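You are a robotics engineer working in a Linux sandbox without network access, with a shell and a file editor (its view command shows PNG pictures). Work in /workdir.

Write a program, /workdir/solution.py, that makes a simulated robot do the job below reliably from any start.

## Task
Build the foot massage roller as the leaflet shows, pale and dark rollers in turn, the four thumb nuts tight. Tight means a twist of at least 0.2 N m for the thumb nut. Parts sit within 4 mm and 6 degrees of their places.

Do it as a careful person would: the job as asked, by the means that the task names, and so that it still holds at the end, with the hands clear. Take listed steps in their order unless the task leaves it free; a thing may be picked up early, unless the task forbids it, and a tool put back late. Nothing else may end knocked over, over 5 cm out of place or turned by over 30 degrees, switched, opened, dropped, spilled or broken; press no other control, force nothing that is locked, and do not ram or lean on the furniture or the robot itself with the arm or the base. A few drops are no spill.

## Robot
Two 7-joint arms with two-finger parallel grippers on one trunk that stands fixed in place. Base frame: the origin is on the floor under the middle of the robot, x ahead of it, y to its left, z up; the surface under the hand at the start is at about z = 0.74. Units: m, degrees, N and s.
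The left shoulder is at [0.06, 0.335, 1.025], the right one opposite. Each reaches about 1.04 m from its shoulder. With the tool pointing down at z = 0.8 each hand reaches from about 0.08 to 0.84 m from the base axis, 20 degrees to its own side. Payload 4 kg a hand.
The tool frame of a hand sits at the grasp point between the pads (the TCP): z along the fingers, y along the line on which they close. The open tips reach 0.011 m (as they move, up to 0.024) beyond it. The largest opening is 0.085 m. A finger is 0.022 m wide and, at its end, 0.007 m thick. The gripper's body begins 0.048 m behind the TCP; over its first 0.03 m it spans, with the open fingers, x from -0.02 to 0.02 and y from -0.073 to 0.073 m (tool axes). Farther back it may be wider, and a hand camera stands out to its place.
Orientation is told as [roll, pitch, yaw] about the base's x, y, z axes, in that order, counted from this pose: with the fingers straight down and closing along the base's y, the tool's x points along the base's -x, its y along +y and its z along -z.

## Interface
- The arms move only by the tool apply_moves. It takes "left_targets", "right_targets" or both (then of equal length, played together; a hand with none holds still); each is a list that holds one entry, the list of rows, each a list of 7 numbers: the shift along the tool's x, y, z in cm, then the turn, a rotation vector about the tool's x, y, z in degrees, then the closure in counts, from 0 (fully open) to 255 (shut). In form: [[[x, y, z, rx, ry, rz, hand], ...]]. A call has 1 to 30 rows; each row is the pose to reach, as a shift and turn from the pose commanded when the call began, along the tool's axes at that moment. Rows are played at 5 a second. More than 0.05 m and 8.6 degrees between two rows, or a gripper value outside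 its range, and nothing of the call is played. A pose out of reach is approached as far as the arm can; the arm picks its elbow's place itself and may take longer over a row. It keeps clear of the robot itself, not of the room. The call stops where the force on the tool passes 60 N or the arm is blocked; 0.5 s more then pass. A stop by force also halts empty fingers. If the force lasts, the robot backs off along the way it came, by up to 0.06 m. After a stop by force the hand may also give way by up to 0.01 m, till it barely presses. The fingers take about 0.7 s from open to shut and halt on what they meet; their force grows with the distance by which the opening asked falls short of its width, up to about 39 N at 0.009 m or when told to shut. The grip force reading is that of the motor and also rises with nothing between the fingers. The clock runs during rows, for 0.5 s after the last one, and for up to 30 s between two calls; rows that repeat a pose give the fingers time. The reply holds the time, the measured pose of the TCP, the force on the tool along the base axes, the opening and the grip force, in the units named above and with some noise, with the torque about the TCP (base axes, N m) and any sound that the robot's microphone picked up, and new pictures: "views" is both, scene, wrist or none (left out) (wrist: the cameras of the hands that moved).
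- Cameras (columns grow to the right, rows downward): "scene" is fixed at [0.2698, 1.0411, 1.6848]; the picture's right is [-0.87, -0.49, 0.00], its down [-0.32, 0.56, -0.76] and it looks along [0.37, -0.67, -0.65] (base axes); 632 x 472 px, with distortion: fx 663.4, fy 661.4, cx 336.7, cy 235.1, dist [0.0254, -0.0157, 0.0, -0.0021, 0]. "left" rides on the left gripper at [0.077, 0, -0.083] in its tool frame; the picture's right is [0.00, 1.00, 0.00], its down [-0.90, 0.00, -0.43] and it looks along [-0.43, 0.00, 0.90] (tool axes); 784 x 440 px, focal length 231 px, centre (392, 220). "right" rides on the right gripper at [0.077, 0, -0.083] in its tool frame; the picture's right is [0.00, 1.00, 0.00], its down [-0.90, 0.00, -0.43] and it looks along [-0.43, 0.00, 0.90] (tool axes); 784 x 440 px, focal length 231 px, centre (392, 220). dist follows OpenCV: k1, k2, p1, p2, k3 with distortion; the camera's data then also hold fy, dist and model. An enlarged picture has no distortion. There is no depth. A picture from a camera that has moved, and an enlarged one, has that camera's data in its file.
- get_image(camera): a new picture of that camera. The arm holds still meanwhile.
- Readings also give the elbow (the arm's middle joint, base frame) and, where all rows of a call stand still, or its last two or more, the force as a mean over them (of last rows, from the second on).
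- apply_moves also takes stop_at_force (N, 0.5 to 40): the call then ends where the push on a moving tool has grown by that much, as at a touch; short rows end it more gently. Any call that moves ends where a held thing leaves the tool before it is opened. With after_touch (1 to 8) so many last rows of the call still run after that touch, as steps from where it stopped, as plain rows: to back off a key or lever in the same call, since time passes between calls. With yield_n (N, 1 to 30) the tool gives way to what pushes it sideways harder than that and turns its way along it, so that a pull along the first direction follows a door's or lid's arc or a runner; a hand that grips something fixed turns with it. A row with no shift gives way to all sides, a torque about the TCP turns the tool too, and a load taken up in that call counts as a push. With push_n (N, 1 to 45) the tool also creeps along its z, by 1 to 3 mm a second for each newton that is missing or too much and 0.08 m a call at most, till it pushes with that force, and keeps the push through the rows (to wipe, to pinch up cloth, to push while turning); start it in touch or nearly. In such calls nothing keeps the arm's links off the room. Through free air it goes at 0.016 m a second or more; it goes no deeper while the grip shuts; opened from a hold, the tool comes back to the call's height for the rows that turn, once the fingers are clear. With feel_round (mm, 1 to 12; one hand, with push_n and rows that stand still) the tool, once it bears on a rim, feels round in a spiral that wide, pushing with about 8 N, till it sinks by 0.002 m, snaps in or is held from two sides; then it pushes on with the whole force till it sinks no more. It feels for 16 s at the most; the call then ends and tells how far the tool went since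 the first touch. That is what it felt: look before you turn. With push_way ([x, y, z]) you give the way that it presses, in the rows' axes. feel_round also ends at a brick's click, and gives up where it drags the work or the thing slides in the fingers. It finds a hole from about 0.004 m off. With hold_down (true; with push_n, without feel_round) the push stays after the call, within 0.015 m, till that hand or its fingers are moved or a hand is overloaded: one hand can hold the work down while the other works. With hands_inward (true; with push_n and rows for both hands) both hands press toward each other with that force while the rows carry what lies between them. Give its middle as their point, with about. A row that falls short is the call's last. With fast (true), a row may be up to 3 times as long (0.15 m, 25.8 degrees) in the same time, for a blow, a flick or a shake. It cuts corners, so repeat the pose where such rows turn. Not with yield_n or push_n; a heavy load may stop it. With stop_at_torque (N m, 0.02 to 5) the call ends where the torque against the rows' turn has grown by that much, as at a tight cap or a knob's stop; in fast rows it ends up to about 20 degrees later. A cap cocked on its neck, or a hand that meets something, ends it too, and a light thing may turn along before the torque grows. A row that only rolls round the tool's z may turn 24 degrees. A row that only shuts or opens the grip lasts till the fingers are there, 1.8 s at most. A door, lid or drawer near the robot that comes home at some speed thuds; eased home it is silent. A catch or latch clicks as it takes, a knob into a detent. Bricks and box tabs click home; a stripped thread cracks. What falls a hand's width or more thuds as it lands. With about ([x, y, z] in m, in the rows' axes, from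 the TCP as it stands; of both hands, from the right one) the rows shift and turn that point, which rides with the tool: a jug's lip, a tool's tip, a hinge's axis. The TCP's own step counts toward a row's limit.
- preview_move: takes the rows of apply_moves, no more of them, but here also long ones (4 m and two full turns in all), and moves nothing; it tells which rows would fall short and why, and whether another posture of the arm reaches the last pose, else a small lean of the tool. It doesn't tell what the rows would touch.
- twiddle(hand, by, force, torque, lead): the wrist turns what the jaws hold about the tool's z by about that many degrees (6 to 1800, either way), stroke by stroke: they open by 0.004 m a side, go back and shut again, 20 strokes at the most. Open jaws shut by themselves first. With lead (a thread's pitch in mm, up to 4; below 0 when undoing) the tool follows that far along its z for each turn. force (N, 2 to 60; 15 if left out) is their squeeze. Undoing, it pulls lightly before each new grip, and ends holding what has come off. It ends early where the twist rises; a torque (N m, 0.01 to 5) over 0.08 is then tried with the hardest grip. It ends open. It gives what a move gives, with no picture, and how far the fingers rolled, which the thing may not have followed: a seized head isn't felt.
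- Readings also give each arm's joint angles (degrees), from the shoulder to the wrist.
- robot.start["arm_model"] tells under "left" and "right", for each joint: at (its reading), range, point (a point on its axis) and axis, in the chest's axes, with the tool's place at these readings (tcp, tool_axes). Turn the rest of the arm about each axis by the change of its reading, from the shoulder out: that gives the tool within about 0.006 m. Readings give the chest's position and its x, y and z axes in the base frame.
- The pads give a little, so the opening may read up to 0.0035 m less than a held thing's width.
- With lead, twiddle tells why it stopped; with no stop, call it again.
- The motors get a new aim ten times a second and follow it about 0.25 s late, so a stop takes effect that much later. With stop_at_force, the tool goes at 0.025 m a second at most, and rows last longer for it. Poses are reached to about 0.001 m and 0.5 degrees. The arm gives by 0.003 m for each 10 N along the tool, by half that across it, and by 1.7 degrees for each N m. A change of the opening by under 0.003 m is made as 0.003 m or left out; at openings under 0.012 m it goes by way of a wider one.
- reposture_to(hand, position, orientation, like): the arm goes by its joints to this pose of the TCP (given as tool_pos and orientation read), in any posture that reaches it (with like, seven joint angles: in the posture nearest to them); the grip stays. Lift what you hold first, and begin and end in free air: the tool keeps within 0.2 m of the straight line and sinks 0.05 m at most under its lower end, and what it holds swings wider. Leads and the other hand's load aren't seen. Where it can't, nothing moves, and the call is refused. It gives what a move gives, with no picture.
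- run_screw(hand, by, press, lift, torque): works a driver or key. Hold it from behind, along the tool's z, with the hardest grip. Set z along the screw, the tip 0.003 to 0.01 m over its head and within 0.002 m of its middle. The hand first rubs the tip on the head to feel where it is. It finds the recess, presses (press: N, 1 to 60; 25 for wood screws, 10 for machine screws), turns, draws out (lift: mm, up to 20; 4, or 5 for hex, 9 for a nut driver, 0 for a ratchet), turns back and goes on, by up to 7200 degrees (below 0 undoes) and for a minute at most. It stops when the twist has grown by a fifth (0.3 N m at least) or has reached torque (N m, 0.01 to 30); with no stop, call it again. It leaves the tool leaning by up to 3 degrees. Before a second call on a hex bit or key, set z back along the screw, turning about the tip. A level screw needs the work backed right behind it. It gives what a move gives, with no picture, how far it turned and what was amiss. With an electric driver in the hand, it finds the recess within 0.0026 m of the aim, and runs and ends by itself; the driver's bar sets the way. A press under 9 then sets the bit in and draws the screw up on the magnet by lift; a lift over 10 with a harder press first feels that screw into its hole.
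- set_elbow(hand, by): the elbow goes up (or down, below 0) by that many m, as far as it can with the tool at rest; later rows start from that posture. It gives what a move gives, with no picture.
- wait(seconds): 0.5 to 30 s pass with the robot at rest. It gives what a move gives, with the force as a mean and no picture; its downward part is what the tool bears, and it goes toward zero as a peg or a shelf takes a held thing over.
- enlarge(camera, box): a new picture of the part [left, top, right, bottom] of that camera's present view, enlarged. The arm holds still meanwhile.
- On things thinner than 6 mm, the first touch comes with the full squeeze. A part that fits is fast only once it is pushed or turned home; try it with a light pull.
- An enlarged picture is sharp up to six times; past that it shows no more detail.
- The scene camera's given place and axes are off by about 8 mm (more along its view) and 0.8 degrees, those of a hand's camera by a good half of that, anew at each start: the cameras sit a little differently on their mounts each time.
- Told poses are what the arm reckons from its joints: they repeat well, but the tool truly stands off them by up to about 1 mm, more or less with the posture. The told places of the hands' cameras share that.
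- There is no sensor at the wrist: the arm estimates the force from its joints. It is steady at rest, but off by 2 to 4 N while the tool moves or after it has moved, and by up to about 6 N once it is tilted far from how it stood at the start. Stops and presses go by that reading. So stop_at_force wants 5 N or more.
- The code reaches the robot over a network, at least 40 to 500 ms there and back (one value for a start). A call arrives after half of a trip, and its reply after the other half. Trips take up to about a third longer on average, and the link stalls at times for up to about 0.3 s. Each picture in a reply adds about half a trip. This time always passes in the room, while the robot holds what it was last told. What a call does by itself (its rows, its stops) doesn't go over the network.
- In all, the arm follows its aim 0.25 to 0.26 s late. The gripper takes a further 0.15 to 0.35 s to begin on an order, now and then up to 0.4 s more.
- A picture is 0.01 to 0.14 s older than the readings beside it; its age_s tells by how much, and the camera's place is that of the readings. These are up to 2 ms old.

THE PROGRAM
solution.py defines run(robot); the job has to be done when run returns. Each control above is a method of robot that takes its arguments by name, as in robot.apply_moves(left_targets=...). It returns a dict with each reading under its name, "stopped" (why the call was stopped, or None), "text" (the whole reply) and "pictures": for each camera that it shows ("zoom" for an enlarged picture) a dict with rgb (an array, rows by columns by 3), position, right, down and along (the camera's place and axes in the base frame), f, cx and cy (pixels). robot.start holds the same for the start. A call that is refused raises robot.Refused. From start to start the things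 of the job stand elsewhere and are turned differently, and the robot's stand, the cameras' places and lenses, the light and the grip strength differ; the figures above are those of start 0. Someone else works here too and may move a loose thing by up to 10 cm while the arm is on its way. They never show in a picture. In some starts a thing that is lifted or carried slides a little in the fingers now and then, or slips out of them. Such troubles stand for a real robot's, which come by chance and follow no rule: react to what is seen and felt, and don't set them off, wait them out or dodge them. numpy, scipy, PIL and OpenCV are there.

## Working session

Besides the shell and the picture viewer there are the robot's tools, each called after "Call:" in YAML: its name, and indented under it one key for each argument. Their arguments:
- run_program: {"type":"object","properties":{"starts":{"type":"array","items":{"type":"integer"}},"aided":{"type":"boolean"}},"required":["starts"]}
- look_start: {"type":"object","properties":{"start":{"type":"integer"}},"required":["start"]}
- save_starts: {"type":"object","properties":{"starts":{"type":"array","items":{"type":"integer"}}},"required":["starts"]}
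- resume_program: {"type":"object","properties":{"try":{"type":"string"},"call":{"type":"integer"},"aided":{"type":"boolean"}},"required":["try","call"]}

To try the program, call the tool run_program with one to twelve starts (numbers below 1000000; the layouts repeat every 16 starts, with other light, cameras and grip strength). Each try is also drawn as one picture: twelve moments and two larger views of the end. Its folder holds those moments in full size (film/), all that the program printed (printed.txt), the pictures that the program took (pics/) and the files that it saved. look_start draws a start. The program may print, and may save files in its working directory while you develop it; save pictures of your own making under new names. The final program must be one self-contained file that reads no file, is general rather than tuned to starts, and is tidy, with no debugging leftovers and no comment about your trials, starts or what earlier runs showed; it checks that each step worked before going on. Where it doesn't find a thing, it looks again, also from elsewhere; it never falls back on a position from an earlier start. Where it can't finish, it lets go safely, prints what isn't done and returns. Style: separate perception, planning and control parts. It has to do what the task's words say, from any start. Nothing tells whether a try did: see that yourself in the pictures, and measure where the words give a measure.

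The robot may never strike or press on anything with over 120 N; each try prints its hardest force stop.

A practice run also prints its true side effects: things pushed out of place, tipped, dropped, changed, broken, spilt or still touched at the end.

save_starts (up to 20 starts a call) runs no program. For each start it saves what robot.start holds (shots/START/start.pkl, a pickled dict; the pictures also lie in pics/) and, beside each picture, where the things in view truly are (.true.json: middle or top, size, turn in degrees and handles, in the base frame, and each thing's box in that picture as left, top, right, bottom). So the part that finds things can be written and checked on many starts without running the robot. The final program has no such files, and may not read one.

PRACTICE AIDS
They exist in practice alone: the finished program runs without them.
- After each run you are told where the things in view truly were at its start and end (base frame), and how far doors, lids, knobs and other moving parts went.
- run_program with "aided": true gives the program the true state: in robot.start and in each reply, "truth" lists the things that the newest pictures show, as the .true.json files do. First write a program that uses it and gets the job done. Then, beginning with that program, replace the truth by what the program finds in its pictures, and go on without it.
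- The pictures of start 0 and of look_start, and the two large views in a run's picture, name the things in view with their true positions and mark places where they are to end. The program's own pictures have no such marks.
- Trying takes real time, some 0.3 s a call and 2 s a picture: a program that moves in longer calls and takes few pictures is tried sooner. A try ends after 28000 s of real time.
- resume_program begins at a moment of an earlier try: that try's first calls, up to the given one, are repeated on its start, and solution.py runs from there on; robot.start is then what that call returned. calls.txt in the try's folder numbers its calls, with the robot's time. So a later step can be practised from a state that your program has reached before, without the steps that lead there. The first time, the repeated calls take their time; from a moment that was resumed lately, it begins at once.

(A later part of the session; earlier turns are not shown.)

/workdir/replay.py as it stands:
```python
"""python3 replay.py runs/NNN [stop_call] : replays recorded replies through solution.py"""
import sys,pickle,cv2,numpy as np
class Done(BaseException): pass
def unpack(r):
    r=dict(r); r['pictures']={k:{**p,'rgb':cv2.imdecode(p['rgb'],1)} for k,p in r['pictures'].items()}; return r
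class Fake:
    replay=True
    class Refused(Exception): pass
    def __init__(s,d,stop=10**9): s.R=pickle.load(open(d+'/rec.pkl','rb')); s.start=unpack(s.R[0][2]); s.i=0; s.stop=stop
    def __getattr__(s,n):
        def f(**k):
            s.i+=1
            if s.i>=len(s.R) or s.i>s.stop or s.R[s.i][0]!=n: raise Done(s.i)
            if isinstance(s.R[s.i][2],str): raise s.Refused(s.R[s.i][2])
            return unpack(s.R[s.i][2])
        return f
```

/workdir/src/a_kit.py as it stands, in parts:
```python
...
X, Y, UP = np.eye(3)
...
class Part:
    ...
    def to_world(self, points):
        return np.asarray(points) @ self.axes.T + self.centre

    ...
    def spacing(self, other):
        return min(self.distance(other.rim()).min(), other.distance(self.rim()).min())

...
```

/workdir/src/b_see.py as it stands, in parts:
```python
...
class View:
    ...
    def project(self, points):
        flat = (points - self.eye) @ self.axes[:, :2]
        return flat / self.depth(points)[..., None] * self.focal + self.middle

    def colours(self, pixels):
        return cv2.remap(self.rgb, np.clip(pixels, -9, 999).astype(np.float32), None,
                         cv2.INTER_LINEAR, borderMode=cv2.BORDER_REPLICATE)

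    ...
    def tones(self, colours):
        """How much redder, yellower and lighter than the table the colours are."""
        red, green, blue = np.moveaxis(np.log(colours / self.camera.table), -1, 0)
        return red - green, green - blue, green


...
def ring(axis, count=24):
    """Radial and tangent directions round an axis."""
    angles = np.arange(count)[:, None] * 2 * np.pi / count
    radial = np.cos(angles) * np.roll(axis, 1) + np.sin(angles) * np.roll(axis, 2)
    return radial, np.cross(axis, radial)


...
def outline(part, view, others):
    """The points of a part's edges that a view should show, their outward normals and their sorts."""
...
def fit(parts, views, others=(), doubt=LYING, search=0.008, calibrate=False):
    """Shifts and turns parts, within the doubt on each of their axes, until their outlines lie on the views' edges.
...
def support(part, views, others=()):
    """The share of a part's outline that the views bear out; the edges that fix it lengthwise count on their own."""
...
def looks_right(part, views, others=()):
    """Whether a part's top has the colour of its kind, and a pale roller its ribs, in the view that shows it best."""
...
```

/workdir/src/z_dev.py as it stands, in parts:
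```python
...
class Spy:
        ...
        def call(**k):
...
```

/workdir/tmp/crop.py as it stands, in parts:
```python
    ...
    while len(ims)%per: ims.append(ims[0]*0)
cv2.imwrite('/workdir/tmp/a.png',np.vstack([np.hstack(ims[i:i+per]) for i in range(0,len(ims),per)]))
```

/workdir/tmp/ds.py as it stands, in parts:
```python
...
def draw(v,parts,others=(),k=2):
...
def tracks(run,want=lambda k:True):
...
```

```bash
cd /workdir && (python3 tmp/keepall.py runs/015_start145 runs/015_start147 runs/015_start148 > /dev/null & python3 tmp/keepall.py runs/015_start151 runs/015_start153 >/dev/null; wait); cat > tmp/show.py <<'E'
"""show.py run:call[:kind] ... : draws stored tracks (refitted with the present code); --crop for a zoom on the part"""
from ds import *
ims=[]
for a in sys.argv[1:]:
    if a[0]=='-': continue
    run,n,*kind=a.split(':'); run=glob.glob(f'/workdir/runs/*{run}')[-1]
    for k in tracks(run,lambda k:k.n==int(n) and (not kind or k.kind==kind[0])):
        q=replace(k.was); fit([q],k.views,k.others,k.doubt,k.search); print(a,k.who,k.kind,f'sup {support(q,k.views,k.others):.2f}',k.kind!='base' and looks_right(q,k.views,k.others),(q.centre-k.true['centre'])*1000,q.tilt)
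        for v in k.views:
            if '--crop' in sys.argv:
                u=np.clip(v.project(q.centre).astype(int),[65,65],[719,375])*2; ims.append(draw(v,[q],k.others,2)[u[1]-130:u[1]+130,u[0]-130:u[0]+130])
                if k.kind=='nut': print('   tones',np.median(v.tones(v.colours(v.project(q.to_world(ring(UP)[0]*.007+.007*UP))[None])[0]),1),v.colours(v.project(q.to_world(ring(UP,4)[0]*.007+.007*UP))[None])[0].round().tolist(),v.camera.table.round())
            else: ims.append(draw(v,[q],k.others,1))
per=1600//ims[0].shape[1]
while len(ims)%per and len(ims)>per: ims.append(ims[0]*0)
cv2.imwrite('/workdir/tmp/a.png',np.vstack([np.hstack(ims[i:i+per]) for i in range(0,len(ims),per)]))
E
cd tmp; python3 show.py 147:39 147:41 147:76 153:302 153:54 145:58 145:298 --crop; cp a.png b.png; python3 show.py 147:238 151:252:rail
```

```text
147:39 pick nut sup 0.97 False [ 0.11  0.42 -0.  ] 0.0
   tones [ 0.13 -0.05  1.05] [[236.0, 233.0, 205.0], [237.0, 217.0, 115.0], [236.0, 233.0, 199.0], [236.0, 232.0, 225.0]] [72. 81. 67.]
147:41 check_load nut sup 0.91 False [ 0.43  0.78 -0.67] 0.5010156099311498
   tones [ 0.13 -0.11  0.98] [[222.0, 218.0, 203.0], [221.0, 211.0, 128.0], [220.0, 216.0, 197.0], [220.0, 216.0, 214.0]] [72. 81. 67.]
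147:76 check_load nut sup 0.82 False [0.14 0.62 0.24] 0.5885309807329059
   tones [0.14 0.02 0.91] [[207.0, 203.0, 155.0], [205.0, 177.0, 84.0], [206.0, 203.0, 172.0], [206.0, 203.0, 198.0]] [72. 81. 67.]
153:302 pick nut sup 0.92 False [-0.5   0.05 -0.  ] 0.0
   tones [ 0.08 -0.21  0.85] [[259.0, 259.0, 257.0], [258.0, 258.0, 258.0], [259.0, 259.0, 259.0], [259.0, 259.0, 258.0]] [103. 111.  90.]
153:54 check_load nut sup 0.76 False [-0.64  0.46 -0.4 ] 1.151540122117327
   tones [ 0.08 -0.09  0.85] [[259.0, 259.0, 219.0], [259.0, 253.0, 132.0], [259.0, 259.0, 242.0], [259.0, 259.0, 259.0]] [103. 111.  90.]
145:58 check_load nut sup 0.94 False [0.18 0.21 0.22] 0.6188628919120579
   tones [ 0.13 -0.17  0.91] [[259.0, 259.0, 259.0], [258.0, 258.0, 258.0], [258.0, 259.0, 259.0], [259.0, 259.0, 258.0]] [ 91. 104.  88.]
145:298 pick nut sup 0.00 False [-1.  0.  0.] 8.537736462515939e-07
   tones [0.41 0.84 0.22] [[138.0, 104.0, 37.0], [117.0, 87.0, 31.0], [205.0, 159.0, 59.0], [170.0, 129.0, 47.0]] [ 91. 104.  88.]
147:238 inspect base sup 0.58 False [  0.85   0.44 -25.  ] 6.502146373618258e-06
151:252:rail sits rail sup 0.91 True [-0.47  2.49 -0.8 ] 2.075832743103283
```

View /workdir/tmp/b.png

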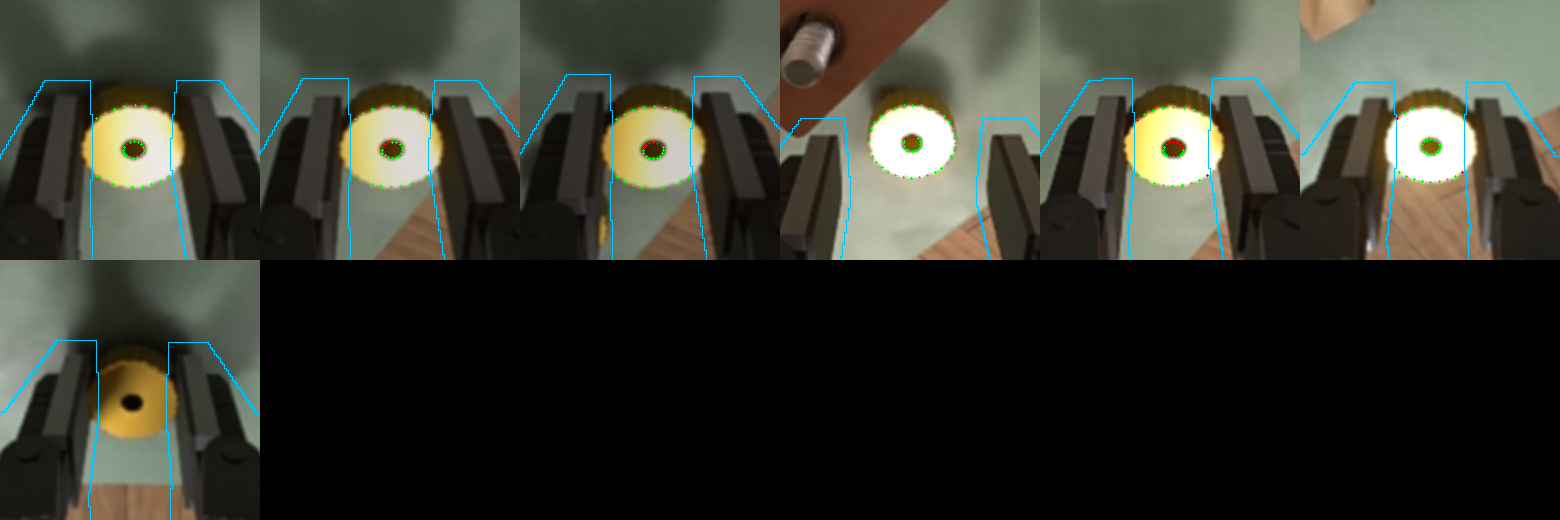

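View /workdir/tmp/a.png

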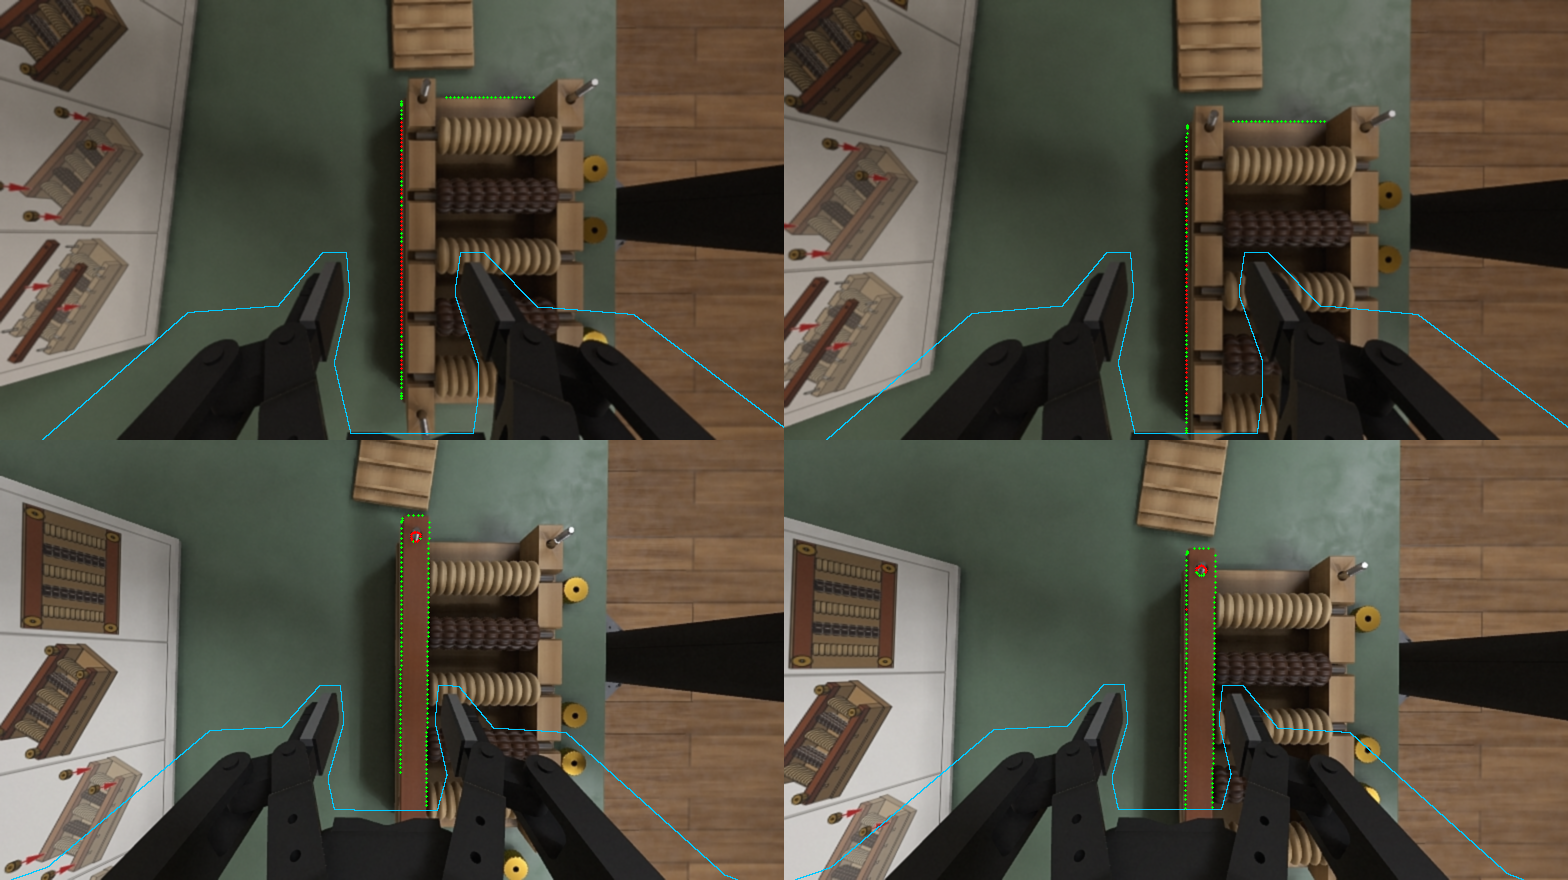

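```bash
cd /workdir/tmp && cat > t15.py <<'E'
from ds import *
for k in tracks('/workdir/runs/015_start145',lambda k:k.n==298): print([(o.kind,o.centre) for o in k.others if o.spacing(k.was)<.05],k.was.centre,k.was.axes,k.views[0].eye,len(outline(k.was,k.views[0],())[0]),len(outline(k.was,k.views[0],k.others)[0]))
for k in tracks('/workdir/runs/015_start147',lambda k:k.n==238):
  v=k.views[0]; print(v.camera.table)
  for y in (150,290):
    row=v.rgb[y,392:410]; r,ye,l=v.tones(row)
    print(y); print(row.T.round().astype(int)); print(r); print(ye); print(l)
E
python3 t15.py; sed -n '/^#284/,/^#299/p' ../runs/015_start145/log.txt | cut -c1-150
```

```text
[('nut', array([0.56, 0.3 , 0.76]))] [0.55 0.3  0.75] [[ 1.  0.  0.]
 [-0.  1.  0.]
 [ 0.  0.  1.]] [0.63 0.3  0.86] 34 0
[72.04 81.02 66.65]
150
[[ 27  27  27  26  24  22  20  19  23  45  69  63  50  54  66  68  80 107]
 [ 27  27  27  26  24  22  20  18  18  35  56  49  37  41  52  52  61  83]
 [ 19  19  19  18  17  15  13  11  11  25  43  34  22  25  36  35  40  60]]
[0.12 0.11 0.11 0.12 0.11 0.1  0.11 0.22 0.36 0.36 0.33 0.37 0.43 0.4  0.35 0.38 0.4  0.37]
[0.15 0.16 0.17 0.17 0.18 0.19 0.21 0.27 0.36 0.15 0.07 0.17 0.33 0.27 0.17 0.22 0.21 0.14]
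[-1.11 -1.09 -1.09 -1.12 -1.2  -1.3  -1.41 -1.53 -1.48 -0.83 -0.37 -0.5  -0.78 -0.69 -0.44 -0.44 -0.29  0.02]
290
[[ 25  25  24  23  21  20  18  19  31  51  60  51  45  53  65  69  82 101]
 [ 25  25  24  22  21  20  18  17  25  41  46  38  32  40  51  52  61  77]
 [ 17  17  16  15  14  13  12  10  15  29  32  23  18  25  34  33  40  53]]
[0.11 0.12 0.14 0.15 0.14 0.13 0.15 0.26 0.33 0.34 0.37 0.43 0.46 0.4  0.36 0.4  0.41 0.4 ]
[0.21 0.2  0.2  0.18 0.16 0.18 0.22 0.32 0.28 0.16 0.17 0.29 0.4  0.27 0.2  0.25 0.23 0.17]
[-1.16 -1.19 -1.23 -1.3  -1.36 -1.42 -1.52 -1.58 -1.19 -0.68 -0.56 -0.76 -0.93 -0.71 -0.47 -0.45 -0.28 -0.06]
#284 t763     twiddle {'hand': 'left', 'by': 1080, 'force': 15, 'torque': 0.45, 'lead': 1.0} z 0.8287 F [0.7, -1.8, -0.5] gap 0.0387 it turns too hard
#284 t763 recover the nut did not come tight: it turns too hard, or the strokes slip, at about 0.37 N m
#289 t775   look_around base ok [640.4  70.1 750. ] tilt 0.0 sup 0.95 moved [-0.   0.9 -0. ] px 0.7 err[0.4 0.1 0. ] dyaw 0.5 truetilt 0
#289 t775   discover nut ok [554.7 299.6 753.5] tilt 1.6 sup 1.00 moved [ -6.7  -0.1 -11.5] px 5.4 err[ 3.7 -0.4  6.5] dyaw 0.0 truetilt 0
#289 t775   discover nut ok [560.9 299.1 765. ] tilt 5.8 sup 1.00 moved [-10.4   1.4 -20. ] px 9.1 err[ 9.9 -0.9 18. ] dyaw 0.0 truetilt 0
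#289 t775 fill far left nut
#291 t780   inspect base ok [640.4  70.3 750. ] tilt 0.0 sup 1.00 moved [-0.1 -0.  -0. ] px 1.3 err[0.4 0.3 0. ] dyaw 0.5 truetilt 0
#291 t780 pick nut[550. 300. 747.] 0 Grasp(side=1, yaw=np.float64(180.0), pitch=0.0, shift=0.0, spare=0.014)
#294 t788     apply_m {'stop_at_force': 12} z 0.7669 F [0.1, -1.3, 0.6] gap 0.0395 
#297 t791    settle [-0.2  0.1 -0.7] -0.10
#298 t792   pick nut FAIL [550. 300. 747.] tilt 0.0 sup 0.00 moved [0. 0. 0.] px 0.0 err[-1.  0.  0.] dyaw 0.0 truetilt 1
#300 t797   check_load nut ok [699.9 198.3 841.4] tilt 1.2 sup 0.88 moved [ 0.4 -0.1 -0.8] px 2.0 err[-0.1  0.3 -0.6] dyaw 0.0 truetilt 1
#303 t801    settle [0.1 0.1 0.9] -0.09
#304 t802     apply_m {'stop_at_force': 6} z 0.8401 F [0.5, -1.4, -0.3] gap 0.0255 stopped in row 3 (left hand): the force on the tool changed 
#305 t804     apply_m {'stop_at_force': 6} z 0.8402 F [0.8, -2.6, 0.5] gap 0.0255 stopped in row 3 (left hand): the force on the tool changed 
#305 t804   check_load nut ok [699.5 198.2 820.3] tilt 1.0 sup 0.94 moved [0.1 0.  0.3] px 0.1 err[ 0.5  0.2 -0.7] dyaw 0.0 truetilt 1
#306 t821     apply_m {'push_n': 6, 'feel_round': 3} z 0.8396 F [0.3, 0.9, 4.1] gap 0.0255  the left tool went since the first touch: [0.0033, 0.0012,
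#306 t821   check_load nut ok [702.7 199.4 820.2] tilt 1.7 sup 0.94 moved [0.2 0.  0.8] px 0.4 err[-0.3  0.4 -0.8] dyaw 0.0 truetilt 0
#306 t821 recover the nut does not find its stud
#307 t822 put_down left nut[750. 200. 747.] 0
#309 t827   check_load nut ok [750.4 200.1 830.4] tilt 2.6 sup 0.97 moved [ 0.3 -0.   1.3] px 0.2 err[0.4 0.1 0.4] dyaw 0.0 truetilt 0
#310 t832     apply_m {'stop_at_force': 9} z 0.7661 F [0.2, -1.1, -0.7] gap 0.0255 
#316 t842   look_around nut ok [749.8 200.2 747. ] tilt 0.0 sup 0.97 moved [-0.2  0.2 -0. ] px 0.2 err[-0.2  0.2 -0. ] dyaw 0.0 truetilt 0
#316 t842   look_around base ok [639.8  70.1 750. ] tilt 0.0 sup 0.89 moved [ 0.2 -0.6  0. ] px 0.4 err[-0.2  0.1  0. ] dyaw 0.6 truetilt 0
#316 t842 fill far left nut
#318 t847   inspect base ok [639.8  70.1 750. ] tilt 0.0 sup 1.00 moved [-0.  0. -0.] px 0.7 err[-0.2  0.1  0. ] dyaw 0.5 truetilt 0
#318 t847 pick nut[749.8 200.2 747. ] -0 Grasp(side=1, yaw=np.float64(180.0), pitch=0.0, shift=0.0, spare=0.014)
#319 t851   pick nut ok [749.8 200.2 747. ] tilt 0.0 sup 1.00 moved [0. 0. 0.] px 0.1 err[-0.2  0.2 -0. ] dyaw 0.0 truetilt 0
#320 t853   pick nut ok [749.7 200.3 747. ] tilt 0.0 sup 0.98 moved [-0.1  0.1  0. ] px 0.2 err[-0.3  0.3 -0. ] dyaw 0.0 truetilt 0
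#321 t855     apply_m {'stop_at_force': 12} z 0.7668 F [0.9, -2.5, 0.0] gap 0.0395 
#321 t855   pick nut ok [749.9 200.1 747. ] tilt 0.0 sup 1.00 moved [ 0.1 -0.2  0. ] px 0.4 err[-0.1  0.1 -0. ] dyaw 0.0 truetilt 0
#324 t858    settle [-0.5 -0.5 -0.7] -0.40
#325 t860   pick nut ok [749.7 199.9 747. ] tilt 0.0 sup 0.94 moved [-0.2 -0.2  0. ] px 0.5 err[-0.3  0.9 -0. ] dyaw 0.0 truetilt 1
#327 t865   check_load nut ok [698.2 198.2 842.1] tilt 0.8 sup 0.82 moved [ 0.3 -0.1 -0.2] px 1.0 err[0.2 0.2 0.1] dyaw 0.0 truetilt 1
#329 t868    settle [ 0.2 -0.  -0.1] 0.10
#330 t869     apply_m {'stop_at_force': 6} z 0.8405 F [0.4, -1.1, 0.0] gap 0.0255 stopped in row 3 (left hand): the force on the tool changed 
#330 t869   check_load nut ok [698.7 198.1 820.9] tilt 0.6 sup 0.94 moved [ 0.2 -0.1  0.2] px 0.3 err[-0.3  0.1 -0.1] dyaw 0.0 truetilt 0
#331 t886     apply_m {'push_n': 6, 'feel_round': 3} z 0.8399 F [-3.5, -1.0, 7.2] gap 0.0253  the left tool went since the first touch: [0.0006, 0.004
#331 t886   check_load nut ok [699.3 202.6 820.7] tilt 0.8 sup 0.94 moved [ 0.2 -0.1  0.6] px 0.2 err[ 0.3 -0.4 -0.3] dyaw 0.0 truetilt 0
#331 t886 recover the nut does not find its stud
#332 t888 put_down left nut[700. 250. 747.] 0
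#334 t890   check_load nut ok [699.2 249.7 830. ] tilt 0.9 sup 0.94 moved [ 0.2 -0.   0.6] px 0.1 err[ 0.2 -0.3  0. ] dyaw 0.0 truetilt 0
#335 t895     apply_m {'stop_at_force': 9} z 0.7663 F [0.3, -1.8, 0.4] gap 0.0253 
#341 t907   look_around nut ok [700.3 250.  747. ] tilt 0.0 sup 1.00 moved [ 0.3  0.  -0. ] px 0.3 err[ 0.3  0.  -0. ] dyaw 0.0 truetilt 0
#341 t907   look_around base ok [640.8  70.2 750. ] tilt 0.0 sup 0.89 moved [-0.  1. -0.] px 0.7 err[0.8 0.2 0. ] dyaw 0.4 truetilt 0
#341 t907 fill far left nut
#343 t914   inspect base ok [640.8  70.1 750. ] tilt 0.0 sup 1.00 moved [0.1 0.1 0. ] px 0.7 err[0.8 0.1 0. ] dyaw 0.4 truetilt 0
#343 t914 pick nut[700.3 250.  747. ] -0 Grasp(side=1, yaw=np.float64(120.0), pitch=0.0, shift=0.0, spare=0.014)
#344 t917   pick nut ok [700.6 249.9 747. ] tilt 0.0 sup 1.00 moved [ 0.3 -0.1  0. ] px 0.3 err[ 0.6 -0.1 -0. ] dyaw 0.0 truetilt 0
#345 t918   pick nut ok [700.2 250.  747. ] tilt 0.0 sup 1.00 moved [-0.5  0.1 -0. ] px 0.7 err[ 0.2  0.  -0. ] dyaw 0.0 truetilt 0
#346 t920     apply_m {'stop_at_force': 12} z 0.7668 F [0.4, -1.5, 0.3] gap 0.0395 
#346 t920   pick nut ok [700.5 250.  747. ] tilt 0.0 sup 1.00 moved [ 0.3 -0.1 -0. ] px 0.5 err[ 0.5 -0.  -0. ] dyaw 0.0 truetilt 0
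#349 t923    settle [ 0.1  0.2 -0.5] 0.20
#350 t925   pick nut ok [700.6 250.3 747. ] tilt 0.0 sup 0.97 moved [-0.2  0.3 -0. ] px 0.7 err[-0.4  0.3 -0. ] dyaw 0.0 truetilt 1
#352 t928   check_load nut ok [699.8 198.4 841.1] tilt 1.0 sup 0.85 moved [ 0.3  0.  -0.1] px 0.9 err[-0.2  0.4  0.1] dyaw 0.0 truetilt 0
#356 t932    settle [-0.5 -0.1  0.1] -0.22
#357 t934     apply_m {'stop_at_force': 6} z 0.8402 F [-0.3, -2.3, -0.9] gap 0.026 stopped in row 3 (left hand): the force on the tool changed 
#357 t934   check_load nut ok [700.3 198.4 820.5] tilt 0.8 sup 0.94 moved [ 0.3  0.  -0.2] px 0.9 err[ 0.3  0.4 -0.5] dyaw 0.0 truetilt 0
#358 t951     apply_m {'push_n': 6, 'feel_round': 3} z 0.8403 F [-2.6, -1.8, 5.3] gap 0.026  the left tool went since the first touch: [0.0005, 0.0042
#358 t951   check_load nut ok [700.4 202.3 820.9] tilt 0.8 sup 0.91 moved [ 0.3 -0.   0.1] px 0.8 err[-0.6  0.3 -0.1] dyaw 0.0 truetilt 0
#359 t952 put_down left nut[700. 250. 747.] 0
#361 t956   check_load nut ok [700.8 250.3 829.3] tilt 0.0 sup 0.97 moved [-0.  -0.1  0.1] px 0.3 err[-0.2  0.3  0.3] dyaw 0.0 truetilt 1
#362 t960     apply_m {'stop_at_force': 9} z 0.7662 F [1.6, -1.2, 2.0] gap 0.026 
```

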